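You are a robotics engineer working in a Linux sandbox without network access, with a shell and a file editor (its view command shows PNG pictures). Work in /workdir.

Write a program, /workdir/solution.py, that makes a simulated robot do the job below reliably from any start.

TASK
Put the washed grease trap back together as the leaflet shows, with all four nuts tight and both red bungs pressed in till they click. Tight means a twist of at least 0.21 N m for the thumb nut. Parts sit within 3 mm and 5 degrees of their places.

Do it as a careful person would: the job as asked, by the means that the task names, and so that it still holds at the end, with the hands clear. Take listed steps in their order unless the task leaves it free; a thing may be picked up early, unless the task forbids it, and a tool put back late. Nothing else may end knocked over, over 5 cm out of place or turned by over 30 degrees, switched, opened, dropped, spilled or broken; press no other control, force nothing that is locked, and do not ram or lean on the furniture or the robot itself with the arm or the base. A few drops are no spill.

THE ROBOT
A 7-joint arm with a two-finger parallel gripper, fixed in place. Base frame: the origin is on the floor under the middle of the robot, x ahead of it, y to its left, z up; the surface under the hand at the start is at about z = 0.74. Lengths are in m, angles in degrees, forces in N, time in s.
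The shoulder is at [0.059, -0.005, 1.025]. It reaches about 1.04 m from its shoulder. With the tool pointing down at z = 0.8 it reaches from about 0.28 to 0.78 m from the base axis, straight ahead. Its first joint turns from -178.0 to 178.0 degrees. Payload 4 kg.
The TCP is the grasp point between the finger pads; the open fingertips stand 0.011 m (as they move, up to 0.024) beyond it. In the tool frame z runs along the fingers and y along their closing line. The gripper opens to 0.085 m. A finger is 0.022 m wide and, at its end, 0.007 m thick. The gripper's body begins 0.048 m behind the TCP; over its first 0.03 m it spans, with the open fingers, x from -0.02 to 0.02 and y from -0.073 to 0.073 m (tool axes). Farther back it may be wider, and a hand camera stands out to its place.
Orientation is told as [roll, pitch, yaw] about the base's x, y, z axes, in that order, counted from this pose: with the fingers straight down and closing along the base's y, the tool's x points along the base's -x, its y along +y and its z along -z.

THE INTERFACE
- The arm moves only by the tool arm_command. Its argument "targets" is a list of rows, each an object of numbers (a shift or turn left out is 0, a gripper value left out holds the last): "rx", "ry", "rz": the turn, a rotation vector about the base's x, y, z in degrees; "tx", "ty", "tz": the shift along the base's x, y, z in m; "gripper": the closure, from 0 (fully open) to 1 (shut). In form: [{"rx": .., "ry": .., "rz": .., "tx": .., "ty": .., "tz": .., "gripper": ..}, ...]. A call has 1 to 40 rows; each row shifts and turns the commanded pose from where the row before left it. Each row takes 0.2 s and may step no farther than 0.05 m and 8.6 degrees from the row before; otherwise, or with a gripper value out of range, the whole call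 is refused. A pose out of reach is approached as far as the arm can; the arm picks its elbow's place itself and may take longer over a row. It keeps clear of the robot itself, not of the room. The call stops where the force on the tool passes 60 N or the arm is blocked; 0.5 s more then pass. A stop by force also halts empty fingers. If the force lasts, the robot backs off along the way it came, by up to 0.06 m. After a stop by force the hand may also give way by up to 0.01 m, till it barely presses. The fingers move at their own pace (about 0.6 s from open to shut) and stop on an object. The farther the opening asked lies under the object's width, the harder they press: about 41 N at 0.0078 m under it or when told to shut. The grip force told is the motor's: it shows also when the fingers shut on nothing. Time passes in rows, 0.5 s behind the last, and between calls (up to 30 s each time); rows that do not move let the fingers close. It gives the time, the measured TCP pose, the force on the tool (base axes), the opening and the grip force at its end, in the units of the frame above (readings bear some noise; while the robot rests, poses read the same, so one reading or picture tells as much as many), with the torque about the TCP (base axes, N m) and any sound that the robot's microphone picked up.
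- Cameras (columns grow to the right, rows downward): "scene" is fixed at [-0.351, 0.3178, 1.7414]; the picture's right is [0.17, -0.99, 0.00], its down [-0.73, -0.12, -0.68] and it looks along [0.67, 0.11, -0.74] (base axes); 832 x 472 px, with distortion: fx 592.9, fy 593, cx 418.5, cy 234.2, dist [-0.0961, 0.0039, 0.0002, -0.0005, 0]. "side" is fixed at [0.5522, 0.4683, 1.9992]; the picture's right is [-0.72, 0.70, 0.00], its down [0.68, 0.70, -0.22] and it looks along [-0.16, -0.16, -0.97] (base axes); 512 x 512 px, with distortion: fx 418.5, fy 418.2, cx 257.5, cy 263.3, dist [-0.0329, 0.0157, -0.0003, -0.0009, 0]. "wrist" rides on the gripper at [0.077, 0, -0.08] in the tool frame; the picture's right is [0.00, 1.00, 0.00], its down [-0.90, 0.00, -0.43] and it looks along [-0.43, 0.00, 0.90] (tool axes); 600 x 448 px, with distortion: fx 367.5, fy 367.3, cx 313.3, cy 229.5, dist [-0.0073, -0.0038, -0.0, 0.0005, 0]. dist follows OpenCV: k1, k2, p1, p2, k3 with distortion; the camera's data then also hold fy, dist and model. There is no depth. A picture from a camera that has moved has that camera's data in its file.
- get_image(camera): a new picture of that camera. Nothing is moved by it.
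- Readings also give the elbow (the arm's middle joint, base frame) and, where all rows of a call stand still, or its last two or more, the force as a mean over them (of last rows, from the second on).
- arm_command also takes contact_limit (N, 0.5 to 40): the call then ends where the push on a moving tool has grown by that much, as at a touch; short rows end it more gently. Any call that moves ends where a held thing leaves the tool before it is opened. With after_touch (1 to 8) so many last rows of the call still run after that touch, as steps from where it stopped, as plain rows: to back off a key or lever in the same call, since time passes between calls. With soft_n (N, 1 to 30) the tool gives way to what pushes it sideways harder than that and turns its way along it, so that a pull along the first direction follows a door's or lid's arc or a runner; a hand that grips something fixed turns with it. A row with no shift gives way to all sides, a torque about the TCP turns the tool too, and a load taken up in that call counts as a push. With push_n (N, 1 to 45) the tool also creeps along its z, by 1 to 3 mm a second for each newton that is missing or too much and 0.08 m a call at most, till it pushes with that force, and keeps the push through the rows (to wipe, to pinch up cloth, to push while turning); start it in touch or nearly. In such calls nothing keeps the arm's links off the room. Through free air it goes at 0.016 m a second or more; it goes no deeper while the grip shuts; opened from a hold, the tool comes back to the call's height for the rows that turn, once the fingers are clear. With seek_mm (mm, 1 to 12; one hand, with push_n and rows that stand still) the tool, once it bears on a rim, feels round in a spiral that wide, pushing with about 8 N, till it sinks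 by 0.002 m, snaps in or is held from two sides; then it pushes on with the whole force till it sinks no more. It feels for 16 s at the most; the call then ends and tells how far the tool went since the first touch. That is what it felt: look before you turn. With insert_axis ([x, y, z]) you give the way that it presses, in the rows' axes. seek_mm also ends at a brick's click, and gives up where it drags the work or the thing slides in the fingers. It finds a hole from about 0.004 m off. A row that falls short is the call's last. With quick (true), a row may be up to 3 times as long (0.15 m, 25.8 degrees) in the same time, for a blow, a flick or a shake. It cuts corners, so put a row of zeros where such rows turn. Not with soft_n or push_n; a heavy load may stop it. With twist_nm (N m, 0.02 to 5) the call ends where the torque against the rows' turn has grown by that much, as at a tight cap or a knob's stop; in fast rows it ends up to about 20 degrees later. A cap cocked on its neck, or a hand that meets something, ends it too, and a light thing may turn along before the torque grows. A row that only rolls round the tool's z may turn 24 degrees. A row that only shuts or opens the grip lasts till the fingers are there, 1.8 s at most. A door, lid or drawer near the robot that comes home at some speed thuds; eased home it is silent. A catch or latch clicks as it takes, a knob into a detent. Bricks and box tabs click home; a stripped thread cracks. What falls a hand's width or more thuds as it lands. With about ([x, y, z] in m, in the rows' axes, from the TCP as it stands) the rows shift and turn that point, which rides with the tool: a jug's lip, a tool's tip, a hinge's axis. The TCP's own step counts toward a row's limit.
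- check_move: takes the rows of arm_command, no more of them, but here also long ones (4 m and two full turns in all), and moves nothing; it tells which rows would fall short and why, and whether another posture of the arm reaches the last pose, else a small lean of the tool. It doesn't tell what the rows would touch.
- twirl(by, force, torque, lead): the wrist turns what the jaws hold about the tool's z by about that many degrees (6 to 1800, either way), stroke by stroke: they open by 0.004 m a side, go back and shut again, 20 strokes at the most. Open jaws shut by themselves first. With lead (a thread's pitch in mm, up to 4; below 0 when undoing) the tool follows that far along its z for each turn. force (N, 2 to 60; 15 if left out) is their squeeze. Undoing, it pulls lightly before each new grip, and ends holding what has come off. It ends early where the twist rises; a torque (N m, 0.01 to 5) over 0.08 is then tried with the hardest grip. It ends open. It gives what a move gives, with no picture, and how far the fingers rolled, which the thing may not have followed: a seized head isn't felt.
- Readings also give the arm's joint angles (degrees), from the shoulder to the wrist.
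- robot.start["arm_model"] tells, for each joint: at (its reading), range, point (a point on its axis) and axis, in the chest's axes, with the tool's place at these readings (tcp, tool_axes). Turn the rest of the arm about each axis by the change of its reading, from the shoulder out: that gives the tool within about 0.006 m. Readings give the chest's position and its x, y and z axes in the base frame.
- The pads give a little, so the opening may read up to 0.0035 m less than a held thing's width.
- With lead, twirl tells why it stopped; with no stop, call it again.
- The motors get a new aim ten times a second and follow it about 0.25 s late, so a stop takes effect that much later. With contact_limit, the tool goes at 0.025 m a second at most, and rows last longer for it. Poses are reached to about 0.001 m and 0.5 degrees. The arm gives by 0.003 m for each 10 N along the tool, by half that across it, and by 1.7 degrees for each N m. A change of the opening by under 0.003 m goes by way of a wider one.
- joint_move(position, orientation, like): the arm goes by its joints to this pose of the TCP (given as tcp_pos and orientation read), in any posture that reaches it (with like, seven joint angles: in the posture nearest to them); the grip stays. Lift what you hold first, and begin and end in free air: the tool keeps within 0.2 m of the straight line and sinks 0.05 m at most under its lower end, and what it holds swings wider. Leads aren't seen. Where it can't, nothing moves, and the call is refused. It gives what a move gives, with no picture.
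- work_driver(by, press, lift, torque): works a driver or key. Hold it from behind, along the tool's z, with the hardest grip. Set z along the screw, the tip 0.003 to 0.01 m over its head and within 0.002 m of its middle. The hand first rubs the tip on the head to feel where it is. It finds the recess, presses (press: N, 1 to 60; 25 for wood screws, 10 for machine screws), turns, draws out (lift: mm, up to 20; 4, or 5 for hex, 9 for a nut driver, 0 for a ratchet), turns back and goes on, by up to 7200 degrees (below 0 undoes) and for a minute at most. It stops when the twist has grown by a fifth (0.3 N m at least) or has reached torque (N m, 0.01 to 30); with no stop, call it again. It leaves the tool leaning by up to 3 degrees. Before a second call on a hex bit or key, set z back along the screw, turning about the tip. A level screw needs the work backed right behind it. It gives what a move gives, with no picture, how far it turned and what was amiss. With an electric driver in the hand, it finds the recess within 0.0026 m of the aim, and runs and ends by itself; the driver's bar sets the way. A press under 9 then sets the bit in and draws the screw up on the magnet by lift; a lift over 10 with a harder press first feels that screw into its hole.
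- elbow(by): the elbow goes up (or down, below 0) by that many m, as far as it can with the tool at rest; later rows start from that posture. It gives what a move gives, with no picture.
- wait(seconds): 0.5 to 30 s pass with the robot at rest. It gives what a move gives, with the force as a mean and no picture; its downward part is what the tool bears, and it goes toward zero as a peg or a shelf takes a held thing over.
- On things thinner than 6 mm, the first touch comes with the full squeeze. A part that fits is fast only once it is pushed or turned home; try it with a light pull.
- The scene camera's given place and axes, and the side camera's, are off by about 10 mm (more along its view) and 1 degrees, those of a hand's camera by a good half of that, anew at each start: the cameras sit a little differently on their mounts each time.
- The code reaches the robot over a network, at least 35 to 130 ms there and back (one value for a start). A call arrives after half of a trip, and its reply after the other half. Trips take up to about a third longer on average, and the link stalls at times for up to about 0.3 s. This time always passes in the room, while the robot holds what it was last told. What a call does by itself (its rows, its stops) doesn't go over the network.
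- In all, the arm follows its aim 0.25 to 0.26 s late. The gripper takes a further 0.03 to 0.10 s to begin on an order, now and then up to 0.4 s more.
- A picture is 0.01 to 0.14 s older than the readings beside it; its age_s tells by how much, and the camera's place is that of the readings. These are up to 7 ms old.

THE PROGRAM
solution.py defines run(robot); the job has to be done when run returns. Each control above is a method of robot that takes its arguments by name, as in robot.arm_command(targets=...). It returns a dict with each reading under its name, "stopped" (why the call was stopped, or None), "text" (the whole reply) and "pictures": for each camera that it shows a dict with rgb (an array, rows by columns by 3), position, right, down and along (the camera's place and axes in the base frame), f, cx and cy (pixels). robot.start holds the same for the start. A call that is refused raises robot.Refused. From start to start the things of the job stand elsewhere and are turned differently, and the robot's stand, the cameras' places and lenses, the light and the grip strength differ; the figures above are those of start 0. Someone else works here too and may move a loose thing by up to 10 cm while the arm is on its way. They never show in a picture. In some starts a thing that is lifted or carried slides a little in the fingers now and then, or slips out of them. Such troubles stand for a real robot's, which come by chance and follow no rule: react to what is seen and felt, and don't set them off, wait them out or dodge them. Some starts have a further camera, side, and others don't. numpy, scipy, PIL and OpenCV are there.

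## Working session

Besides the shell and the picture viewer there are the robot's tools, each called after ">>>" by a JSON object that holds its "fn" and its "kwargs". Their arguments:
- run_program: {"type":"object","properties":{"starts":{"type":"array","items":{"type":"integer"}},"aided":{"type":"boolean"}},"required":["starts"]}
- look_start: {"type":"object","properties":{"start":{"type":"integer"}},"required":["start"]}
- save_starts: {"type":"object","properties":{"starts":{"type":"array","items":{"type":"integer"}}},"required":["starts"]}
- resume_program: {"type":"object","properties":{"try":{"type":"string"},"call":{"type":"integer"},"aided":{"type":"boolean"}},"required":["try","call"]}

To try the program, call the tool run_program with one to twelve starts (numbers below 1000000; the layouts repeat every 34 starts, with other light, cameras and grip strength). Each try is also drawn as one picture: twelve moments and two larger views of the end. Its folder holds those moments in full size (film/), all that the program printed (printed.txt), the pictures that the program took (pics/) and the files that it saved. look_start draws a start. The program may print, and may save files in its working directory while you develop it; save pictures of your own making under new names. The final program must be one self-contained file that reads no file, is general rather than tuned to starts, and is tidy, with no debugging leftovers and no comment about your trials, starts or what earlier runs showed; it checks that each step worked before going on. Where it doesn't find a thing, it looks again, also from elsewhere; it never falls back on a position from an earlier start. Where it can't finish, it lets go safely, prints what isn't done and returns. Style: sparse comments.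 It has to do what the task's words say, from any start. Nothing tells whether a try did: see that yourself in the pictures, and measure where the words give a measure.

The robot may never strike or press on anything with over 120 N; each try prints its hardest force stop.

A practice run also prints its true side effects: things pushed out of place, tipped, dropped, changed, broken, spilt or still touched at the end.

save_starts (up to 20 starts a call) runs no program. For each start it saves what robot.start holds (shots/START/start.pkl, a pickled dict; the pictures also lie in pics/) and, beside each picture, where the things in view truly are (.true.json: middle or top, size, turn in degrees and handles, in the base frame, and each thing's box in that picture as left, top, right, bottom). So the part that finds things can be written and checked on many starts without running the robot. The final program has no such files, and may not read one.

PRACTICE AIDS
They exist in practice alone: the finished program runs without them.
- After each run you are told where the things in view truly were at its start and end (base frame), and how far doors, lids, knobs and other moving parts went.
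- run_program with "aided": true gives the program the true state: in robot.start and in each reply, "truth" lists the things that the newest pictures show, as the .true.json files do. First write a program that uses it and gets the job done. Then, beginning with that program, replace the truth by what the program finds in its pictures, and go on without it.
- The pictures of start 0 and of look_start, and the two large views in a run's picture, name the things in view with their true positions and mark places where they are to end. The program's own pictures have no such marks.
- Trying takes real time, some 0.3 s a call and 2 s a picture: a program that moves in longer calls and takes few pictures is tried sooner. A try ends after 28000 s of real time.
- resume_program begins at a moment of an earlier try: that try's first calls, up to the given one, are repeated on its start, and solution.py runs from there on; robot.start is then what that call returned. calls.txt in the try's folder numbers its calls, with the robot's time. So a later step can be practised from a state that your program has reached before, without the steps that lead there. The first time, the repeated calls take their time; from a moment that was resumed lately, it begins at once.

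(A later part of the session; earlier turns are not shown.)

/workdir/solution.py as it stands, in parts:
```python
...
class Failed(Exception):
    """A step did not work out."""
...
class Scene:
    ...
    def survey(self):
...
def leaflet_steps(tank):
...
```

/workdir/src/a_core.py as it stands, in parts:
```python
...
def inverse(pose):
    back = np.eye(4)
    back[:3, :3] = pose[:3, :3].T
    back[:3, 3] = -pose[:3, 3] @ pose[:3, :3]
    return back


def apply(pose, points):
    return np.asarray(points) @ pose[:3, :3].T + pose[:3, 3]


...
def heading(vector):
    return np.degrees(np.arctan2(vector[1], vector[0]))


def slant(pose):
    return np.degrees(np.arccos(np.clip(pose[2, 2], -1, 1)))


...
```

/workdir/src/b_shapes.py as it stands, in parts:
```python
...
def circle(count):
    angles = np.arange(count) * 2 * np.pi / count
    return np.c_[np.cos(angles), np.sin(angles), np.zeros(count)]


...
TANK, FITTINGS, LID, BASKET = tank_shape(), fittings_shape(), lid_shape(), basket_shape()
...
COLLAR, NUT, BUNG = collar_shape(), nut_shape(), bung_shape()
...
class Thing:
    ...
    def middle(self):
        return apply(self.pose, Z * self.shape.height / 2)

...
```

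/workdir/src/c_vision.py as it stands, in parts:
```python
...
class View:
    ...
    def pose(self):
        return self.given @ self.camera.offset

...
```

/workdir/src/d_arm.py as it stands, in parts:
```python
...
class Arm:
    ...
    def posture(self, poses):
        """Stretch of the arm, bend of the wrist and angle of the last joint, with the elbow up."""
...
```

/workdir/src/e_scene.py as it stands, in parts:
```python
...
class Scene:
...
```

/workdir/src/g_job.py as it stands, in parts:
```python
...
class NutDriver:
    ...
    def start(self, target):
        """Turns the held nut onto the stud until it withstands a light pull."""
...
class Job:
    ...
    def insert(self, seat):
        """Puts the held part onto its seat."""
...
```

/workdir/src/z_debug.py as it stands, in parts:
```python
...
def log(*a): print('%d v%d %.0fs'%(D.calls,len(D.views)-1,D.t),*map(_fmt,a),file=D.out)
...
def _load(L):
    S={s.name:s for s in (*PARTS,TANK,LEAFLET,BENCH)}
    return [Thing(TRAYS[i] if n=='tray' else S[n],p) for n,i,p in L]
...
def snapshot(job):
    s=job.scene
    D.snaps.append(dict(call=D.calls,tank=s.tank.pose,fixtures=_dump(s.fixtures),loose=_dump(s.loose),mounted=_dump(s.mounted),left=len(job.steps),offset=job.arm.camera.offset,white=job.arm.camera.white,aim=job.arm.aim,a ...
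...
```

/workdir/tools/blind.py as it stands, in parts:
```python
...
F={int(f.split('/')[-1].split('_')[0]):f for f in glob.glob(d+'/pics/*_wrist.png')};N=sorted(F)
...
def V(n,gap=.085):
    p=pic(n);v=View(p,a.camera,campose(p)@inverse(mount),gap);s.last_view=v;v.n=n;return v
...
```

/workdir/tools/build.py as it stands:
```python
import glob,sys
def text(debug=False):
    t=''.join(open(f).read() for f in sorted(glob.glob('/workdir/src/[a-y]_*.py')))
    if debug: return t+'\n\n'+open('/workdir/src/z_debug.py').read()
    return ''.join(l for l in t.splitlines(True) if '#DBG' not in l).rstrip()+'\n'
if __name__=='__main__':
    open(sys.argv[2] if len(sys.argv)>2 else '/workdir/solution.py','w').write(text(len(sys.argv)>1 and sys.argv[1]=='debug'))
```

```bash
cd /workdir && cat tools/offcase.py tools/offplan.py; cat src/z_debug.py; ls runs/036_start113 runs/029_start45 runs/024_start79| head -60; grep -h "leaflet\|tray [0-9]\|plan\|=====" runs/029_start45/*.txt | cut -c1-200 | head -70
```

```text
# usage: offcase.py RUN_start:snap:SHAPE ... plans the next move for that shape in a logged scene
import sys,pickle,time;sys.path.insert(0,'/workdir/tools')
import build
exec(compile(build.text(True),'sol','exec'))
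for a in sys.argv[1:]:
    r,k,n=a.split(':');st=pickle.load(open('/workdir/runs/%s/log.pkl'%r.replace('_','_start'),'rb'))['snaps'][int(k)]
    class R: start={'arm_model':st['model'],'chest position':[0,0,1.025],'tcp_pos':[.4,.3,1.1],'orientation':[0,0,180],'finger_gap':.085,'wrist_force':[0,0,0],'joint angles':[0]*7}
    job=Job(R);s=job.scene;s.tank=Thing(TANK,st['tank']);s.fixtures,s.loose,s.mounted=(_load(st[k]) for k in ('fixtures','loose','mounted'));s.bench=s.fixtures[0];job.arm.facing=heading(s.bench.pose[:,0])
    sh=globals()[n];seat=next(x for x in leaflet_steps(s.tank) if x.shape is sh);t=time.time();print(a,end=' ')
    try: describe(job.hand.plan(s.parts(sh),seat),seat)
    except Failed as f: print(f)
    print('   t',round(time.time()-t))
import sys;sys.path.insert(0,'/workdir/tools')
import lib,os
from lib import *
out=[];lib.log=lambda *a:out.append(a);lib.trace=lambda *a:None
PL=[];lib.describe=lambda p,seat:PL.append((p,'%.0f'%p.cost+('D' if p.drag is not None else '(%d)'%round(np.degrees(np.arcsin(-(p.pose@p.grasp)[2,0])))+('' if p.seat is seat else 'V%s'%p.seat.angle))))
class Fake:
    def __init__(s,st):
        s.start=pickle.load(open(f'shots/{st}/start.pkl','rb'));s.pose=toolpose(s.start['tcp_pos'],s.start['orientation']);s.gap=.085;s.j7=s.start['joint angles'][6];s.ext=[0,0,180,0]
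    def arm_command(s,targets,**k):
        a=s.job.arm
        for r in targets:
            s.pose=shift([r.get(c,0) for c in('tx','ty','tz')])@swing(s.pose[:3,3],[r.get(c,0) for c in('rx','ry','rz')])@s.pose
            if 'gripper' in r: s.gap=max(.085*(1-r['gripper']),s.width)
            st,b,ro=a.posture(s.pose);s.j7+=wrap(ro-s.j7);s.ext=[max(s.ext[0],st*1000),max(s.ext[1],b),min(s.ext[2],b),max(s.ext[3],abs(s.j7))]
        return s.wait()
    Refused=KeyError
    def wait(s,**k):
        return {'t':0,'tcp_pos':s.pose[:3,3],'orientation':Rotation.from_matrix((s.pose@FINGERS_DOWN)[:3,:3]).as_euler('xyz',degrees=True),'finger_gap':s.gap,'wrist_force':[0,0,0],'torque':[0,0,0],'grip_force':0,'stopped':None,'text':'','joint angles':[0]*6+[s.j7]}
def world(s):
    r=Fake(s);j=r.job=Job(r);sc=j.scene;T=undump(pickle.load(open(f'v/w{s}.pkl','rb')));r.width=0
    sc.tank=T[0];sc.bench=T[1];sc.fixtures=[t for t in T[1:] if t.shape not in PARTS];sc.loose=[t for t in T if t.shape in PARTS]
    for t in sc.loose:
        if t.shape is not LID: t.pose[2,3]=sc.floor_under(t.middle)
    j.arm.follow([raised(j.arm.aim,1.15-j.arm.aim[2,3])]);sc.look=lambda:None;j.arm.facing=heading(sc.bench.pose[:,0]);h=j.hand
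    sc.refine=lambda t,v:t;sc.track_tank=lambda *a:True;sc.track_trays=lambda *a:0;lib.traced=lambda *a:lib.NUT;h.check_grip=lambda:None;h.aim_at_mark=lambda *a:np.eye(4)
    def again(t):
        if t not in sc.loose:
            if slant(t.pose)<40: t.pose=shift(t.middle)
            t.pose=raised(t.pose,sc.floor_under(t.middle+.012*Z)-t.bottom);sc.loose.append(t)
        else: t.pose=shift(PL[-1][0].drag)@t.pose
    sc.find_again=again
    return r,j
HAVE=sorted(int(f[3:-4]) for f in glob.glob('v/w[0-9]*.pkl'))
if __name__=='__main__':
  for s in [int(a) for a in sys.argv[1:]] or HAVE:
    r,j=world(s);sc=j.scene;h=j.hand
    o=f'{s}:';t0=time.time()
    for seat in leaflet_steps(sc.tank):
        if not any(t.shape is seat.shape for t in sc.loose): o+=' none';continue
        r.width=HOLDS[seat.shape].width;PL.clear();err=''
        try:
            j.fetch(seat);goal=h.bring(seat);h.lower(goal,seat,HOME);h.release();h.back_off(max(.07,seat.hover))
        except Failed as e:
            err='!'+str(e)[:16].upper()
            if h.shape: h.release()
            else: sc.loose.remove([t for t in sc.loose if t.shape is seat.shape][0])
        o+=' '+seat.shape.name[:3]+'>'.join(x for _,x in PL).replace('(0)','')+err
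        sc.mounted.append(Thing(seat.shape,seat.pose))
    print(o,'t%.0f'%(time.time()-t0),np.round(r.ext).astype(int),flush=True)
def why(pose,balls,things,lim=.003):
    pts=apply(pose,balls[:,:3]);o=[]
    for t in things:
        d=t.distance(pts,(pts[:,2]-balls[:,3]).min())-balls[:,3]
        if d.min()<lim:o.append((t.shape.name,float(round(d.min()*1000,1)),np.round(balls[d.argmin()]*1000)))
    return o
# ================= debug layer
import pickle, time, traceback, base64
class D: robot=None; job=None; calls=0; views=[]; truth=[]; t=0; snaps=[]; pic=None; f=None; hist=[]; out=None
RESUME=None
def _true(th):
    c=[t for t in D.truth if th.shape.name.split()[0] in t['name'].split()]
    if not c: return '<?>'
    t=min(c,key=lambda t:norm(th.middle-t['centre']));e=(th.middle-t['centre'])*1000
    return '<err %.1f %.1f %.1f t%d>'%(*e,t['tilt']) if norm(e)<60 else '<far>'
def _fmt(a):
    if isinstance(a,Thing): return _true(a)
    if isinstance(a,(float,np.floating)): return '%.3g'%a if abs(a)>=.1 else '%.3f'%a
    if isinstance(a,(list,tuple,np.ndarray)): return '['+' '.join(_fmt(x) for x in a)+']'
    return str(a)
def log(*a): print('%d v%d %.0fs'%(D.calls,len(D.views)-1,D.t),*map(_fmt,a),file=D.out)
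def describe(p,seat):
    t=p.thing
    if p.drag is not None: return log('NOTE chosen DRAG',p.cost,p.drag/MM,t.middle,slant(t.pose))
    w=p.pose@p.grasp
    log(('' if p.seat is seat else 'NOTE via %s '%p.seat.angle)+'chosen',p.cost,'tilt',int(round(np.degrees(np.arcsin(-w[2,0])))),p.grasp[:3,3]/MM,p.opening/MM,t.middle,slant(t.pose))
def trace(arm,rows,limits):
    r=arm.reading;heard=''.join(l for l in r['text'].splitlines() if 'heard' in l)
    D.f.write('%d %.1f n%d %s p%s miss%s %s F%s T%s g%.1f/%.0f j%s %s %s\n'%(D.calls,r['t'],len(rows),limits or '',r['tcp_pos'],np.round((arm.pose[:3,3]-arm.aim[:3,3])*1000,1),np.round(turn_between(arm.aim,arm.pose),1),arm.force,r['torque'],arm.gap*1000,r['grip_force'],np.round(r['joint angles']).astype(int),heard,r['stopped'] or ''))
    s=r['stopped'] or ''.join(l for l in r['text'].splitlines() if 'out of reach' in l)[44:]
    if heard or (s and 'changed by as much' not in s and 'torque grew' not in s): log('!!',heard,s[:150],arm.force,arm.gap*1000)
def _dump(L): return [(t.shape.name,TRAYS.index(t.shape) if t.shape in TRAYS else 0,t.pose) for t in L if t]
def _load(L):
    S={s.name:s for s in (*PARTS,TANK,LEAFLET,BENCH)}
    return [Thing(TRAYS[i] if n=='tray' else S[n],p) for n,i,p in L]
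def keep(arm,view):
    h=D.job.hand
    D.views.append(dict({k:v for k,v in D.pic.items() if k!='rgb'},call=D.calls,tool=view.tool,gap=view.gap,things=_dump(D.job.scene.things()),truth=D.truth,held=h.shape and (h.shape.name,h.grip)))
def snapshot(job):
    s=job.scene
    D.snaps.append(dict(call=D.calls,tank=s.tank.pose,fixtures=_dump(s.fixtures),loose=_dump(s.loose),mounted=_dump(s.mounted),left=len(job.steps),offset=job.arm.camera.offset,white=job.arm.camera.white,aim=job.arm.aim,asked=job.arm.asked_gap,model=D.robot.start['arm_model']))
class Spy:
    def __init__(s,r): s.r=r;s.start=dict(r.start);s.Refused=r.Refused
    def __getattr__(s,n):
        def f(**k):
            r=getattr(s.r,n)(**k);D.calls+=1;D.t=r.get('t',D.t)
            if r.get('truth'): D.truth=r['truth'];D.hist.append((D.calls,D.t,r.get('tcp_pos'),r.get('orientation'),r.get('finger_gap'),r['truth']))
            if n=='get_image': D.pic=r['pictures'][k['camera']]
            return r
        return f
_init=Job.__init__
def _spy_init(self,robot): D.job=self;_init(self,robot)
Job.__init__=_spy_init
_run=run
def run(robot):
    D.robot=Spy(robot);D.f=open('trace.txt','w');D.out=open('log.txt','w');t0=time.time()
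    try:
        if RESUME:
            r=D.robot.wait(seconds=.5);st=D.st=min(pickle.loads(base64.b64decode(RESUME)),key=lambda s:norm(s['aim'][:3,3]-r['tcp_pos']));D.calls=st['call']+1;D.robot.start=dict(r,arm_model=st['model'])
            def survey(s):
                a=s.arm;a.camera.offset,a.camera.white,a.aim,a.asked_gap=st['offset'],st['white'],st['aim'],st['asked']
                s.tank=Thing(TANK,st['tank']);s.fixtures,s.loose,s.mounted=(_load(st[k]) for k in ('fixtures','loose','mounted'));s.bench=s.fixtures[0];s.look()
            Scene.survey=survey;steps=leaflet_steps
            globals()['leaflet_steps']=lambda tank:steps(tank)[-st['left']:][:st.get('count',99)]
        _run(D.robot)
    except Exception: log('EXC',traceback.format_exc())
    D.f.close();c=D.job.arm.camera
    pickle.dump(dict(views=D.views,snaps=D.snaps,offset=c.offset,white=c.white,hist=D.hist),open('log.pkl','wb'))
    D.out.close();D.out=None;log('END left',len(D.job.steps or []),'real',time.time()-t0,'cpu',time.process_time())
runs/024_start79:
calls.txt
film.png
log.pkl
printed.txt
solution.py
trace.txt

runs/029_start45:
calls.txt
film.png
log.pkl
printed.txt
solution.py
trace.txt

runs/036_start113:
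calls.txt
film.png
printed.txt
solution.py
27 v10 59s leaflet [0.674 0.389 0.744 0.744 0.745 0.745]
33 v13 88s tray 0 [0.025 -0.617 0.738] 0.758
33 v13 88s tray 1 [0.574 -0.203 0.737] 0.831
33 v13 88s tray 2 [0.177 -0.314 0.738] 0.831
33 v13 88s ===== standpipe
61 v21 140s ===== cartridge
85 v27 178s ===== bell
107 v33 212s ===== orange baffle
139 v41 254s ===== blue baffle
167 v48 293s ===== black baffle
193 v54 332s ===== basket
223 v66 372s ===== lid
250 v73 410s ===== collar
271 v80 438s ===== collar
288 v86 464s ===== collar
307 v92 493s ===== collar
338 v101 555s ===== nut
417 v108 775s ===== nut
492 v115 988s ===== nut
572 v122 1217s ===== nut
661 v132 1467s ===== bung
689 v138 1508s ===== bung
```

```bash
cd /workdir && export OMP_NUM_THREADS=1 OPENBLAS_NUM_THREADS=1; grep -h "chosen" runs/029_start45/printed.txt runs/024_start79/printed.txt | tail -24 | cut -c1-160; cat > tools/offroute.py <<'E'
import sys,pickle,time;sys.path.insert(0,'/workdir/tools')
import build
exec(compile(build.text(True),'sol','exec'))
def load(r,k):
    L=pickle.load(open('/workdir/runs/%s/log.pkl'%r.replace('_','_start'),'rb'));st=L['snaps'][k]
    class R: start={'arm_model':st['model'],'chest position':[0,0,1.025],'tcp_pos':[.4,.3,1.1],'orientation':[0,0,180],'finger_gap':.085,'wrist_force':[0,0,0],'joint angles':[0]*7}
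    job=Job(R);s=job.scene;s.tank=Thing(TANK,st['tank']);s.fixtures,s.loose,s.mounted=(_load(st[k]) for k in ('fixtures','loose','mounted'));s.bench=s.fixtures[0];job.arm.facing=heading(s.bench.pose[:,0])
    put(job,st['aim'],st['asked']);return job,L,st
def put(job,pose,gap):
    a=job.arm;a.aim=a.pose=pose;a.gap=a.asked_gap=gap;a.reading['joint angles'][6]=float(a.posture(pose)[2])
if __name__=='__main__': exec(sys.argv[1])
E
python3 tools/offroute.py "
for r in ('029_45','024_79'):
  for k in (13,14,15):
    job,L,st=load(r,k);s=job.scene;seat=leaflet_steps(s.tank)[k]
    print(r,k,[t.place.round(3) for t in s.parts(NUT)],st['aim'][:3,3].round(3),np.round(job.arm.posture(st['aim']),2))
    for t in s.parts(NUT):
        t0=time.time();p=job.hand.plan([t],seat)
        if not p.thing: print('none');continue
        describe(p,seat)
        g=raised(p.grasp,.03) if p.drag is not None else drawn_back(p.pose@p.grasp,.06)
        print('   ',np.round(job.arm.posture(g),2),s.route(job.arm.leaned(g),p.opening or 0.0) is not None,round(time.time()-t0))
"
```

```text
661 v132 1467s chosen 5.85 tilt 8 [0.957 0.000 33.2] 49.3 [0.032 -0.349 0.752] 0.000
689 v138 1508s chosen 5.19 tilt 8 [0.957 0.000 33.2] 49.3 [0.073 -0.306 0.751] 0.000
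36 v14 100s chosen 2.01 tilt 0 [-0.000 0.000 63.3] 49.7 [0.282 -0.632 0.774] 0.000
70 v21 154s chosen 2.07 tilt -16 [-1.71 2.97 91.8] 43 [-0.094 -0.726 0.784] 0.000
98 v28 196s chosen 0.384 tilt 0 [-0.000 0.000 70.5] 33.6 [-0.078 -0.54 0.777] 0.000
123 v34 232s chosen 10.2 tilt -8 [0.000 1.74 107] 22 [0.144 -0.684 0.797] 1.07
156 v42 276s chosen 8.27 tilt -16 [0.000 3.99 114] 22 [0.077 -0.617 0.796] 0.7
183 v49 314s chosen 8.25 tilt -16 [0.000 3.99 114] 22 [0.11 -0.65 0.797] 0.543
209 v56 351s chosen 0.982 tilt 0 [0.000 0.000 104] 23.8 [0.016 -0.56 0.795] 0.000
231 v62 386s chosen 0.505 tilt -1 [0.000 -0.000 44] 27.4 [0.657 -0.163 0.776] 2.43
253 v68 417s chosen 9.31 tilt 0 [0.000 0.000 25.3] 35.5 [0.070 -0.403 0.749] 0.000
278 v75 450s chosen 13.8 tilt 8 [0.696 0.83 26.6] 35.5 [0.069 -0.404 0.748] 0.000
301 v81 484s chosen 15.3 tilt 8 [-1.08 0.000 26.6] 35.5 [0.13 -0.235 0.745] 0.000
322 v87 516s chosen 18.3 tilt 8 [-1.08 0.000 26.6] 35.5 [0.236 -0.133 0.744] 0.000
344 v93 548s NOTE chosen DRAG 28.1 [-0.000 -22 0.000] [0.153 -0.268 0.749] 0.000
358 v95 578s chosen 12.4 tilt 0 [-0.000 0.000 25.3] 35.5 [0.153 -0.29 0.749] 0.000
380 v101 609s chosen 9.46 tilt 8 [1.53 -1.83 26.7] 45.5 [0.213 -0.251 0.752] 0.000
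459 v110 820s chosen 15.3 tilt 16 [6.25 -3.61 27.5] 45.5 [0.35 -0.551 0.747] 0.000
468 v114 864s chosen 9.57 tilt 8 [0.414 -2.35 26.7] 45.5 [0.414 -0.513 0.748] 0.000
539 v121 1070s chosen 22.2 tilt 8 [-8.03 0.000 29.9] 45.5 [0.158 -0.399 0.752] 0.000
616 v128 1295s NOTE chosen DRAG 26.8 [-22 0.000 0.000] [0.233 -0.314 0.752] 0.000
631 v130 1353s chosen 13.2 tilt 0 [-2.95 0.521 25.4] 45.5 [0.213 -0.314 0.751] 0.000
702 v137 1543s chosen 6.34 tilt 8 [-0.957 0.000 33.2] 49.3 [0.033 -0.35 0.752] 0.000
729 v143 1586s chosen 5.18 tilt 8 [-0.957 0.000 33.2] 49.3 [0.074 -0.307 0.751] 0.000
029_45 13 [array([ 0.233, -0.313,  0.744]), array([ 0.158, -0.398,  0.745]), array([ 0.349, -0.551,  0.74 ])] [ 0.363 -0.296  0.964] [ 0.49 62.31 89.4 ]
0 v-1 0s NOTE chosen DRAG 28.1 [0.000 22 0.000] [0.233 -0.313 0.752] 0.000
    [   0.37   29.72 -139.08] True 57
0 v-1 0s chosen 20.2 tilt 8 [-8.38 0.000 26.7] 45.5 [0.158 -0.398 0.752] 0.000
    [   0.38   27.47 -136.09] True 21
0 v-1 0s chosen 17.2 tilt 16 [-10.2 0.000 27.5] 45.5 [0.349 -0.551 0.747] 0.000
    [  0.72 101.52 -11.32] True 10
029_45 14 [array([ 0.233, -0.313,  0.744]), array([ 0.158, -0.398,  0.745])] [ 0.238 -0.575  0.964] [  0.65  79.94 117.63]
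0 v-1 0s NOTE chosen DRAG 28.1 [0.000 22 0.000] [0.233 -0.313 0.752] 0.000
    [   0.37   29.72 -139.08] True 53
0 v-1 0s chosen 20.2 tilt 8 [-8.38 0.000 26.7] 45.5 [0.158 -0.398 0.752] 0.000
    [   0.38   27.47 -136.09] True 21
029_45 15 [array([ 0.233, -0.313,  0.744])] [ 0.44  -0.373  0.963] [ 0.59 71.24 89.76]
0 v-1 0s NOTE chosen DRAG 26.8 [-22 0.000 0.000] [0.233 -0.313 0.752] 0.000
    [   0.37   29.82 -138.5 ] True 49
024_79 13 [array([ 0.233, -0.314,  0.745]), array([ 0.158, -0.399,  0.745]), array([ 0.35 , -0.551,  0.739])] [ 0.361 -0.295  0.964] [ 0.49 62.18 89.56]
0 v-1 0s NOTE chosen DRAG 26.8 [-22 0.000 0.000] [0.233 -0.314 0.752] 0.000
    [   0.37   29.94 -148.51] True 49
0 v-1 0s chosen 22.2 tilt 8 [-8.03 0.000 29.9] 45.5 [0.158 -0.399 0.752] 0.000
    [   0.39   28.12 -136.53] True 28
0 v-1 0s chosen 15.3 tilt 16 [-7.22 0.000 27.5] 45.5 [0.35 -0.551 0.747] 0.000
    [  0.72 100.39 -11.43] True 8
024_79 14 [array([ 0.233, -0.314,  0.745]), array([ 0.158, -0.399,  0.745])] [ 0.238 -0.575  0.963] [  0.65  79.93 118.  ]
0 v-1 0s NOTE chosen DRAG 26.8 [-22 0.000 0.000] [0.233 -0.314 0.752] 0.000
    [   0.37   29.94 -148.51] True 53
0 v-1 0s chosen 22.2 tilt 8 [-8.03 0.000 29.9] 45.5 [0.158 -0.399 0.752] 0.000
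    [   0.39   28.12 -136.53] True 31
024_79 15 [array([ 0.233, -0.314,  0.745])] [ 0.44  -0.373  0.964] [ 0.59 71.28 89.74]
0 v-1 0s NOTE chosen DRAG 26.8 [-22 0.000 0.000] [0.233 -0.314 0.752] 0.000
    [   0.37   29.94 -148.51] True 55
```

```bash
cd /workdir && cat tools/build.py; python3 - <<'E'
import sys;sys.path.insert(0,'/workdir/tools')
import build
t=build.text(True)+'''
def _assemble(self):
    self.scene.survey();self.steps=leaflet_steps(self.scene.tank);snapshot(self);raise Failed("survey only")
Job.assemble=_assemble
'''
open('/workdir/solution.py','w').write(t)
E
head -45 runs/041_start147/calls.txt | tr '\n' ';'
```

```text
import glob,sys
def text(debug=False):
    t=''.join(open(f).read() for f in sorted(glob.glob('/workdir/src/[a-y]_*.py')))
    if debug: return t+'\n\n'+open('/workdir/src/z_debug.py').read()
    return ''.join(l for l in t.splitlines(True) if '#DBG' not in l).rstrip()+'\n'
if __name__=='__main__':
    open(sys.argv[2] if len(sys.argv)>2 else '/workdir/solution.py','w').write(text(len(sys.argv)>1 and sys.argv[1]=='debug'))
1 1.2 s arm_command;2 6.0 s arm_command;3 6.0 s get_image;4 7.2 s elbow;5 10.2 s arm_command;6 10.2 s get_image;7 13.2 s arm_command;8 13.2 s get_image;9 20.8 s arm_command;10 20.9 s get_image;11 23.8 s arm_command;12 23.9 s get_image;13 26.9 s arm_command;14 26.9 s get_image;15 31.6 s arm_command;16 31.6 s get_image;17 36.0 s arm_command;18 36.0 s get_image;19 39.0 s arm_command;20 39.1 s get_image;21 41.8 s arm_command;22 41.8 s get_image;23 46.2 s elbow;24 47.6 s arm_command;25 53.9 s joint_move;26 58.8 s arm_command;27 58.9 s get_image;28 73.6 s arm_command;29 73.6 s get_image;30 82.5 s arm_command;31 82.6 s get_image;32 92.0 s arm_command;33 93.1 s arm_command;34 93.2 s get_image;35 98.8 s arm_command;36 98.8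 s get_image;37 109.3 s arm_command;38 109.3 s get_image;39 111.5 s arm_command;40 111.5 s get_image;41 113.7 s arm_command;42 113.7 s get_image;43 114.9 s arm_command;44 116.5 s arm_command;45 116.6 s get_image;
```

>>> {"fn": "resume_program", "kwargs": {"try": "041_start147", "call": 0, "aided": true}}

```text
refused: call: 1 to 509 in that try
```

>>> {"fn": "save_starts", "kwargs": {"starts": [147]}}

```text
shots/147: start.pkl, pics/000_scene.true.json, pics/000_wrist.true.json, pics/000_side.true.json
```

```bash
cd /workdir && cat > solution.py <<'E'
def run(robot):
    print(sorted(robot.start), robot.start["tcp_pos"])
E
```

```text
(no output)
```

>>> {"fn": "resume_program", "kwargs": {"try": "041_start147", "call": 38, "aided": true}}

```text
start 147: the program ran to its end; ended at 109 s after 0 calls; force stops 0; side effects: none; picture: runs/043_start147/film.png
truly, at the start (base frame, m): grease trap tank middle [0.301, -0.435, 0.808], turned -135.0 degrees; strainer basket middle [0.016, -0.56, 0.794], turned -45.0 degrees; slotted black baffle middle [0.11, -0.65, 0.795], turned -45.0 degrees; blue weir baffle middle [0.077, -0.617, 0.795], turned -45.0 degrees; orange outlet baffle middle [0.144, -0.684, 0.795], turned -45.0 degrees; enzyme cartridge middle [-0.094, -0.726, 0.784], turned -28.0 degrees; white standpipe middle [0.282, -0.632, 0.773], turned -124.0 degrees; grey trap bell middle [-0.078, -0.541, 0.777], turned -40.0 degrees; grease trap lid middle [0.656, -0.162, 0.777], turned 134.0 degrees; nylon collar middle [0.153, -0.268, 0.748], turned -35.0 degrees; nylon collar middle [0.069, -0.403, 0.748], turned -51.0 degrees; nylon collar middle [0.235, -0.132, 0.744], turned 5.0 degrees; nylon collar middle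 [0.129, -0.235, 0.744], turned -163.0 degrees; thumb nut middle [0.212, -0.25, 0.751], turned 145.0 degrees; thumb nut middle [0.233, -0.313, 0.751], turned -91.0 degrees; thumb nut middle [0.35, -0.551, 0.747], turned 137.0 degrees
truly, at the end (base frame, m): grease trap tank middle [0.301, -0.435, 0.808], turned -135.0 degrees; strainer basket middle [0.016, -0.56, 0.794], turned -45.0 degrees; slotted black baffle middle [0.11, -0.65, 0.795], turned -45.0 degrees; blue weir baffle middle [0.077, -0.617, 0.795], turned -45.0 degrees; orange outlet baffle middle [0.144, -0.684, 0.795], turned -45.0 degrees; enzyme cartridge middle [-0.094, -0.726, 0.784], turned -28.0 degrees; white standpipe middle [0.282, -0.632, 0.773], turned -124.0 degrees; grey trap bell middle [-0.078, -0.541, 0.777], turned -40.0 degrees; grease trap lid middle [0.656, -0.162, 0.777], turned 134.0 degrees; nylon collar middle [0.153, -0.268, 0.748], turned -35.0 degrees; nylon collar middle [0.069, -0.403, 0.748], turned -51.0 degrees; nylon collar middle [0.235, -0.132, 0.744], turned 5.0 degrees; nylon collar middle [0.129, -0.235, 0.744], turned -163.0 degrees; thumb nut middle [0.212, -0.25, 0.751], turned 145.0 degrees; thumb nut middle [0.233, -0.313, 0.751], turned -91.0 degrees; thumb nut middle [0.35, -0.551, 0.747], turned 137.0 degrees
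['arm_model', 'chest axes', 'chest position', 'elbow', 'finger_gap', 'grip_force', 'joint angles', 'orientation', 'pictures', 'stopped', 't', 'taken', 'tcp_pos', 'text', 'torque', 'truth', 'wrist_force'] [0.2794, -0.631, 0.8637]
```

```bash
cd /workdir && cp v/final_040.py solution.py; ls -d runs/04*147; ls runs/042*/ runs/042*/pics
```

```text
runs/041_start147
runs/043_start147
ls: cannot access 'runs/042*/': No such file or directory
ls: cannot access 'runs/042*/pics': No such file or directory
```

```bash
cd /workdir && export OMP_NUM_THREADS=1 OPENBLAS_NUM_THREADS=1; ls runs/043_start147 runs/043_start147/pics | tr '\n' ' '; python3 tools/blind.py 043_147 "
s.survey()
for t in s.fixtures: print(t.shape.name,t.place.round(3),heading(t.pose[:,0]).round(1))
job.steps=leaflet_steps(s.tank);snapshot(job);pickle.dump(dict(snaps=D.snaps),open('/workdir/runs/043_start147/log.pkl','wb'))" | cut -c1-150; python3 tools/offroute.py "
for r in ('029_45','024_79'):
    job,L,st=load(r,0)
    for t in job.scene.fixtures: print(t.shape.name,t.place.round(3),heading(t.pose[:,0]).round(1))"
```

```text
runs/043_start147: calls.txt film film.png pics printed.txt solution.py  runs/043_start147/pics: 052_wrist.json 052_wrist.png bench [ 0.106 -0.243  0.74 ] -45.1
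leaflet [ 0.358 -0.682  0.745] -37.8
tray [ 0.025 -0.617  0.74 ] -45.1
tray [ 0.574 -0.203  0.74 ] 142.7
tray [ 0.177 -0.314  0.74 ] 45.1
bench [ 0.107 -0.243  0.74 ] -45.2
leaflet [ 0.357 -0.682  0.746] -37.9
tray [ 0.026 -0.617  0.74 ] -45.1
tray [ 0.574 -0.203  0.74 ] -37.4
tray [ 0.18  -0.316  0.74 ] 44.7Traceback (most recent call last):
  File "/workdir/tools/blind.py", line 22, in <module>
    exec(sys.argv[2])
    ~~~~^^^^^^^^^^^^^
  File "<string>", line 2, in <module>
  File "sol", line 1326, in survey
  File "/workdir/tools/blind.py", line 18, in <lambda>
    Scene.overview=lambda s,b:[V(next(it)) for _ in range(6)]
                                 ~~~~^^^^
StopIteration
```

```bash
cd /workdir && export OMP_NUM_THREADS=1 OPENBLAS_NUM_THREADS=1; B=$(python3 tools/blind.py 043_147 "print(repr(float(s.table_bearing())))" | head -1); echo $B; python3 - <<E
import sys;sys.path.insert(0,'/workdir/tools')
import build
t=build.text(True)+'''
def _assemble(self):
    self.scene.survey();self.steps=leaflet_steps(self.scene.tank);snapshot(self);raise Failed("survey only")
Job.assemble=_assemble
Scene.table_bearing=lambda s:$B
'''
open('/workdir/solution.py','w').write(t)
E
```

```text
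-58.13169465584272
```

>>> {"fn": "resume_program", "kwargs": {"try": "041_start147", "call": 1, "aided": true}}

```text
start 147: the program ran to its end; ended at 145 s after 47 calls; force stops 0; side effects: none; picture: runs/044_start147/film.png
truly, at the start (base frame, m): grease trap tank middle [0.301, -0.435, 0.808], turned -135.0 degrees; strainer basket middle [0.016, -0.56, 0.794], turned -45.0 degrees; slotted black baffle middle [0.11, -0.65, 0.795], turned -45.0 degrees; blue weir baffle middle [0.077, -0.617, 0.795], turned -45.0 degrees; orange outlet baffle middle [0.144, -0.684, 0.795], turned -45.0 degrees; enzyme cartridge middle [-0.094, -0.726, 0.784], turned -28.0 degrees; white standpipe middle [0.282, -0.632, 0.773], turned -124.0 degrees; grey trap bell middle [-0.078, -0.541, 0.777], turned -40.0 degrees; grease trap lid middle [0.656, -0.162, 0.777], turned 134.0 degrees; nylon collar middle [0.153, -0.268, 0.748], turned -35.0 degrees; nylon collar middle [0.069, -0.403, 0.748], turned -51.0 degrees; nylon collar middle [0.235, -0.132, 0.744], turned 5.0 degrees; nylon collar middle [0.129, -0.235, 0.744], turned -163.0 degrees; thumb nut middle [0.212, -0.25, 0.751], turned 145.0 degrees; thumb nut middle [0.233, -0.313, 0.751], turned -91.0 degrees; thumb nut middle [0.35, -0.551, 0.747], turned 137.0 degrees
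truly, at the end (base frame, m): grease trap tank middle [0.301, -0.435, 0.808], turned -135.0 degrees; strainer basket middle [0.016, -0.56, 0.794], turned -45.0 degrees; slotted black baffle middle [0.11, -0.65, 0.795], turned -45.0 degrees; blue weir baffle middle [0.077, -0.617, 0.795], turned -45.0 degrees; orange outlet baffle middle [0.144, -0.684, 0.795], turned -45.0 degrees; enzyme cartridge middle [-0.094, -0.726, 0.784], turned -28.0 degrees; white standpipe middle [0.282, -0.632, 0.773], turned -124.0 degrees; grey trap bell middle [-0.078, -0.541, 0.777], turned -40.0 degrees; grease trap lid middle [0.656, -0.162, 0.777], turned 134.0 degrees; nylon collar middle [0.153, -0.268, 0.748], turned -35.0 degrees; nylon collar middle [0.069, -0.403, 0.748], turned -51.0 degrees; nylon collar middle [0.235, -0.132, 0.744], turned 5.0 degrees; nylon collar middle [0.129, -0.235, 0.744], turned -163.0 degrees; thumb nut middle [0.212, -0.25, 0.751], turned 145.0 degrees; thumb nut middle [0.233, -0.313, 0.751], turned -91.0 degrees; thumb nut middle [0.35, -0.551, 0.747], turned 137.0 degrees
Not done (survey only). Still to fit: standpipe, cartridge, bell, orange baffle, blue baffle, black baffle, basket, lid, collar, collar, collar, collar, nut, nut, nut, nut, bung, bung.
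47 v19 145s END left 18 real 103 cpu 36
```

```bash
cd /workdir && cp v/final_040.py solution.py; d=$(ls -d runs/04*147 | tail -1); echo $d; cut -c1-150 $d/log.txt
```

```text
runs/044_start147
25 v9 55s NOTE unwound [-54 14.6 5.8 70.4 -1.4 95.1 1.6]
27 v10 60s gauge 0.824 [0.185 0.709] [0.301 -0.435 0.74] [-1.69 -3.74 -8.16]
27 v10 60s bench [0.742 0.519 0.535 0.738 0.494 0.386 0.35 0.351 0.216 0.356] [0.106 -0.243 0.74] -45
27 v10 60s leaflet [0.722 0.519 0.781 0.783 0.787 0.79]
27 v10 60s spot lid [0.656 -0.161 0.777] 2.23 0.78 <err 0.2 0.6 0.0 t3>
27 v10 60s spot basket [0.015 -0.56 0.794] 0.000 0.834 <err -1.0 -0.4 -0.0 t0>
27 v10 60s spot orange baffle [0.144 -0.684 0.796] 1.2 0.767 <err -0.1 -0.2 1.3 t1>
27 v10 60s spot blue baffle [0.077 -0.617 0.796] 0.649 0.785 <err -0.3 0.1 1.3 t0>
27 v10 60s spot black baffle [0.11 -0.65 0.796] 0.407 0.718 <err -0.1 -0.4 1.1 t0>
27 v10 60s spot bell [-0.078 -0.541 0.777] 0.000 0.76 <err -0.3 0.2 0.3 t0>
27 v10 60s spot cartridge [-0.094 -0.726 0.784] 0.000 0.812 <err -0.2 -0.3 -0.1 t0>
27 v10 60s spot standpipe [0.282 -0.632 0.774] 0.000 0.696 <err -0.0 0.3 0.6 t0>
27 v10 60s spot bung [0.073 -0.306 0.751] 0.000 0.817 <?>
27 v10 60s spot bung [0.032 -0.349 0.753] 0.000 0.65 <?>
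27 v10 60s spot nut [0.232 -0.313 0.753] 0.000 0.918 <err -0.5 0.1 1.5 t0>
27 v10 60s spot nut [0.212 -0.25 0.752] 0.000 0.904 <err -0.1 0.1 1.4 t0>
27 v10 60s spot nut [0.158 -0.398 0.752] 0.000 0.859 <far>
27 v10 60s spot collar [0.069 -0.403 0.749] 0.000 0.882 <err 0.3 0.1 1.5 t0>
27 v10 60s spot collar [0.152 -0.268 0.749] 0.000 0.854 <err -0.6 -0.1 1.3 t0>
27 v10 60s spot collar [0.129 -0.235 0.746] 0.000 0.834 <err 0.3 -0.3 1.7 t0>
27 v10 60s spot collar [0.235 -0.132 0.746] 0.000 0.775 <err -0.3 -0.5 2.1 t0>
46 v19 132s spot nut [0.35 -0.551 0.749] 0.000 0.602 <err -0.4 -0.3 1.5 t0>
46 v19 132s tray 0 [0.026 -0.618 0.739] 0.801
46 v19 132s tray 1 [0.574 -0.202 0.738] 0.839
46 v19 132s tray 2 [0.177 -0.313 0.739] 0.781
```

```bash
cd /workdir && export OMP_NUM_THREADS=1 OPENBLAS_NUM_THREADS=1; sed -n 26,50p runs/044_start147/calls.txt | tr '\n' ';'; ls runs/044_start147/pics | grep png | tr '\n' ' '; cat > /tmp/t8.py <<'E'
it=iter(N[-20:])
_sift=sift
def sift(shape,poses,views,others,weight=lambda t:1.0):
    r=_sift(shape,poses,views,others,weight)
    if shape is NUT: print(len(views),[(t.middle.round(3).tolist(),round(slant(t.pose)),round(sc,2)) for t,sc in r[:5]])
    return r
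s.survey()
E
python3 tools/blind.py 044_147 "$(cat /tmp/t8.py)" | grep -v spot | cut -c1-250
```

```text
26 55.2 s joint_move;27 60.1 s arm_command;28 60.2 s get_image;29 76.1 s arm_command;30 76.2 s get_image;31 85.0 s arm_command;32 85.0 s get_image;33 94.4 s arm_command;34 95.6 s arm_command;35 95.6 s get_image;36 101.3 s arm_command;37 101.3 s get_image;38 107.4 s arm_command;39 107.4 s get_image;40 116.8 s arm_command;41 116.8 s get_image;42 123.5 s arm_command;43 123.5 s get_image;44 128.2 s arm_command;45 128.2 s get_image;46 132.5 s arm_command;47 132.5 s get_image;48 145.3 s arm_command;005_wrist.png 008_wrist.png 011_wrist.png 014_wrist.png 016_wrist.png 019_wrist.png 022_wrist.png 024_wrist.png 027_wrist.png 029_wrist.png 036_wrist.png 039_wrist.png 042_wrist.png 046_wrist.png 049_wrist.png 052_wrist.png 055_wrist.png 058_wrist.png 060_wrist.png 063_wrist.png 0 v-1 0s gauge 0.823 [0.186 0.708] [0.301 -0.435 0.74] [-1.42 -3.89 -8.15]
0 v-1 0s bench [0.736 0.473 0.537 0.724 0.495 0.384 0.356 0.355 0.217 0.355] [0.106 -0.243 0.74] -45.1
0 v-1 0s leaflet [0.717 0.519 0.778 0.787 0.792 0.791]
11 [([0.232, -0.313, 0.752], 0, np.float64(0.92)), ([0.212, -0.25, 0.752], 0, np.float64(0.9)), ([0.158, -0.398, 0.752], 0, np.float64(0.86))]
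12 []
13 []
14 []
15 []
16 []
17 []
18 []
19 []
20 [([0.349, -0.551, 0.748], 0, np.float64(0.6))]
0 v-1 0s tray 0 [0.026 -0.618 0.739] 0.802
0 v-1 0s tray 1 [0.574 -0.202 0.738] 0.836
0 v-1 0s tray 2 [0.177 -0.313 0.738] 0.785
time 30.401933908462524
```

```bash
cd /workdir && export OMP_NUM_THREADS=1 OPENBLAS_NUM_THREADS=1; cat > /tmp/t9.py <<'E'
L=pickle.load(open(d+'/log.pkl','rb'));a.camera.offset=L['offset'];a.camera.white=L['white']
T=[]
for i,n in enumerate(N[-20:]):
    v=V(n);im=cv2.imread(F[n]);p=v.lens@apply(inverse(v.pose),np.array([.35,-.551,.75]));p=(p[:2]/p[2]).astype(int)
    cv2.circle(im,tuple(map(int,p)),30,(255,0,255),2);cv2.putText(im,str(i),(10,40),0,1.4,(0,0,255),3);T.append(cv2.resize(im,(360,269)))
cv2.imwrite('/tmp/q.png',np.vstack([np.hstack(T[i:i+5]) for i in range(0,20,5)]))
E
python3 tools/blind.py 044_147 "$(cat /tmp/t9.py)"; sed -n 150,297p src/c_vision.py
```

```text
time 0.6188693046569824
def gradients(image):
    """The slopes of a colour image, and their products summed over the colours."""
    dx, dy = cv2.Scharr(image, -1, 1, 0), cv2.Scharr(image, -1, 0, 1)
    return dx, dy, *(cv2.transform(a * b, np.ones((1, 3))) for a, b in ((dx, dx), (dy, dy), (dx, dy)))


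def sample(image, pixels, method=cv2.INTER_LINEAR):
    return cv2.remap(image, np.clip(pixels, -9, 9999).astype(np.float32), None, method)


# ---------------------------------------------------------------- fitting shapes to edges

class Match:
    """The edges that pictures show across a thing's outline, and how the outline moves with pose and camera."""

    def __init__(self, sights, reach):
        parts = [self.across(*sight, reach) for sight in sights]
        self.offsets, self.strengths, self.by_pose, self.by_camera, self.slack = map(np.concatenate, zip(*parts))

    @staticmethod
    def across(thing, view, chosen, reach):
        points, tangents, _ = view.outline(thing)
        points, tangents, camera = points[chosen], tangents[chosen], view.pose
        pixels = view.pixels(points)
        along = unit(view.pixels(points + tangents * 1e-4) - pixels)
        normal = along[:, ::-1] * (-1, 1)
        steps = np.arange(-reach - 1, reach + 1.1, 0.5)
        path = pixels[:, None] + normal[:, None] * steps[:, None]
        left, middle, right = (sample(view.rgb, path + along[:, None] * d, cv2.INTER_CUBIC) for d in (-1.2, 0, 1.2))
        mean = (left + middle + right) / 3
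        slope = norm(mean[:, 2:] - mean[:, :-2])
        before, here, after = slope[:, :-2], slope[:, 1:-1], slope[:, 2:]
        peak = (here > before) & (here >= after) & (here > norm(right - left)[:, 2:-2] * 0.8)
        peak &= sample(view.free, path[:, 2:-2], cv2.INTER_NEAREST) > 0
        offsets = steps[2:-2] + peak * 0.25 * (before - after) / np.minimum(before - 2 * here + after, -1e-6)
        strengths = peak * here ** 2 / (here ** 2 + (3 + 0.025 * mean[:, 2:-2].mean(2)) ** 2)

        local = apply(inverse(camera), points)
        scale = view.lens[0, 0] / local[:, 2:]
        pull = scale * np.c_[normal, -(normal * local[:, :2]).sum(1) / local[:, 2]]
        world = pull @ camera[:3, :3].T
        by_pose = np.c_[world, np.radians(np.cross(points, world))]
        by_camera = -np.c_[pull, np.radians(np.cross(local, pull))]
        return offsets, strengths, by_pose, by_camera, np.maximum(0.7, scale * 0.4 * MM)

    def likeness(self, moved, blur):
        misses = self.offsets - moved[:, None]
        return self.strengths * np.exp(-0.5 * (misses / np.maximum(blur, self.slack)) ** 2)

    def solve(self, slopes, prior, blurs):
        """The step, in units of the prior's spread, that lays the outline on the edges."""
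        step = np.zeros(len(prior))
        for blur in blurs:
            likeness = self.likeness(slopes @ step, blur)
            total = likeness.sum(1) + 1e-9
            weights = 0.3 * total / (total + 0.15) / np.maximum(blur, self.slack[:, 0]) ** 2
            targets = (likeness * self.offsets).sum(1) / total
            step = np.linalg.solve((slopes.T * weights) @ slopes + np.eye(len(step)),
                                   slopes.T @ (weights * targets) - prior)
        return step

    def support(self):
        return self.likeness(np.zeros(len(self.offsets)), 1.0).max(1).sum() / (len(self.offsets) + 5)


def freedom(point, shifts, turns=(0, 0, 0), axes=np.eye(3)):
    """Likely motions of a thing (mm along and degrees about axes through a point), as twists in columns."""
    moves = [np.r_[axis * size * MM, 0, 0, 0] for axis, size in zip(axes.T, shifts) if size]
    moves += [np.r_[np.cross(point, np.radians(axis * size)), axis * size] for axis, size in zip(axes.T, turns) if size]
    return np.array(moves).T


def twisted(pose, twist):
    place = pose[:3, 3]
    return shift(twist[:3] + np.cross(np.radians(twist[3:]), place)) @ swing(place, twist[3:]) @ pose


def sights_of(thing, views, others):
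    sights = [(thing, view, view.visible_edges(thing, others)) for view in views]
    return [sight for sight in sights if sight[2].sum() >= 8]


def fit(thing, views, moves, others=(), reaches=(5, 3)):
    """Returns a copy of the thing moved onto the edges in the views, and the share of its outline that they show."""
    thing = Thing(thing.shape, thing.pose)
    sights = sights_of(thing, views, others)
    if not sights:
        return thing, 0.0
    gone = np.zeros(moves.shape[1])
    for reach in reaches:
        match = Match(sights, reach)
        step = match.solve(match.by_pose @ moves, gone, reach * np.array([0.5, 0.4, 0.3, 0.3, 0.2, 0.2]))
        thing.pose = twisted(thing.pose, moves @ step)
        gone += step
    return thing, Match(sights, 3).support()


def support(thing, views, others=()):
    sights = sights_of(thing, views, others)
    return Match(sights, 3).support() if sights else 0.0


def traced(thing, view):
    """A shape made of those edges of the thing that the view shows, just where it shows them."""
    shape = Shape("trace")
    for sight in sights_of(thing, [view], ()):
        points, tangents, _ = (column[sight[2]] for column in view.outline(thing))
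        match = Match([sight], 3)
        likeness, pull = match.likeness(np.zeros(len(points)), 1.5), match.by_pose[:, :3]
        offsets = np.take_along_axis(match.offsets, likeness.argmax(1)[:, None], 1)
        points = apply(inverse(thing.pose), points + pull * offsets / norm(pull)[:, None] ** 2)
        clear = likeness.max(1) > 0.4
        shape.add_edges(points[clear] / MM, tangents[clear] @ thing.pose[:3, :3], 0 * Z, 0 * Z)
    return shape


def colour_share(thing, views, others=(), unseen=0.0):
    if thing.shape.colour is None:
        return 1.0
    rgb = np.vstack([view.skin_colours(thing, others) for view in views])
    return colour_match(thing.shape.colour, rgb).mean() if len(rgb) else unseen


def calibrate(tank, views):
    """Fits the tank's pose and the camera's seat on the hand to the tank's and the open fingertips' edges."""
    camera, blend = views[0].camera, copy.copy(views[0])
    blend.rgb, blend.free = np.mean([view.rgb for view in views], axis=0), np.ones_like(blend.free)
    tips = (Thing(FINGERTIPS, blend.tool), blend, np.full(len(FINGERTIPS.edges), True))
    tank = Thing(tank.shape, tank.pose)
    moves = freedom(tank.place, (10, 10, 0.3), (0, 0, 3))
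    spread = np.array([5 * MM, 5 * MM, 7 * MM, 0.7, 0.7, 0.7])
    gone = np.zeros(10)
    for reach in (24, 16, 10, 6, 6, 4, 3, 3):
        sights = sights_of(tank, views, ())
        if not sights:
            return tank, 0.0
        match = Match(sights + [tips] * (reach < 10), reach)
        match.by_pose[sum(sight[2].sum() for sight in sights):] = 0
        slopes = np.c_[match.by_pose @ moves, match.by_camera * spread]
        step = match.solve(slopes, gone, reach * np.array([0.5, 0.5, 0.4, 0.4, 0.3, 0.3, 0.25, 0.2]))
        tank.pose = twisted(tank.pose, moves @ step[:4])
        camera.offset = camera.offset @ shift((step[4:] * spread)[:3]) @ turn((step[4:] * spread)[3:])
        gone += step
    return tank, support(tank, views)


# ---------------------------------------------------------------- searching for shapes
```

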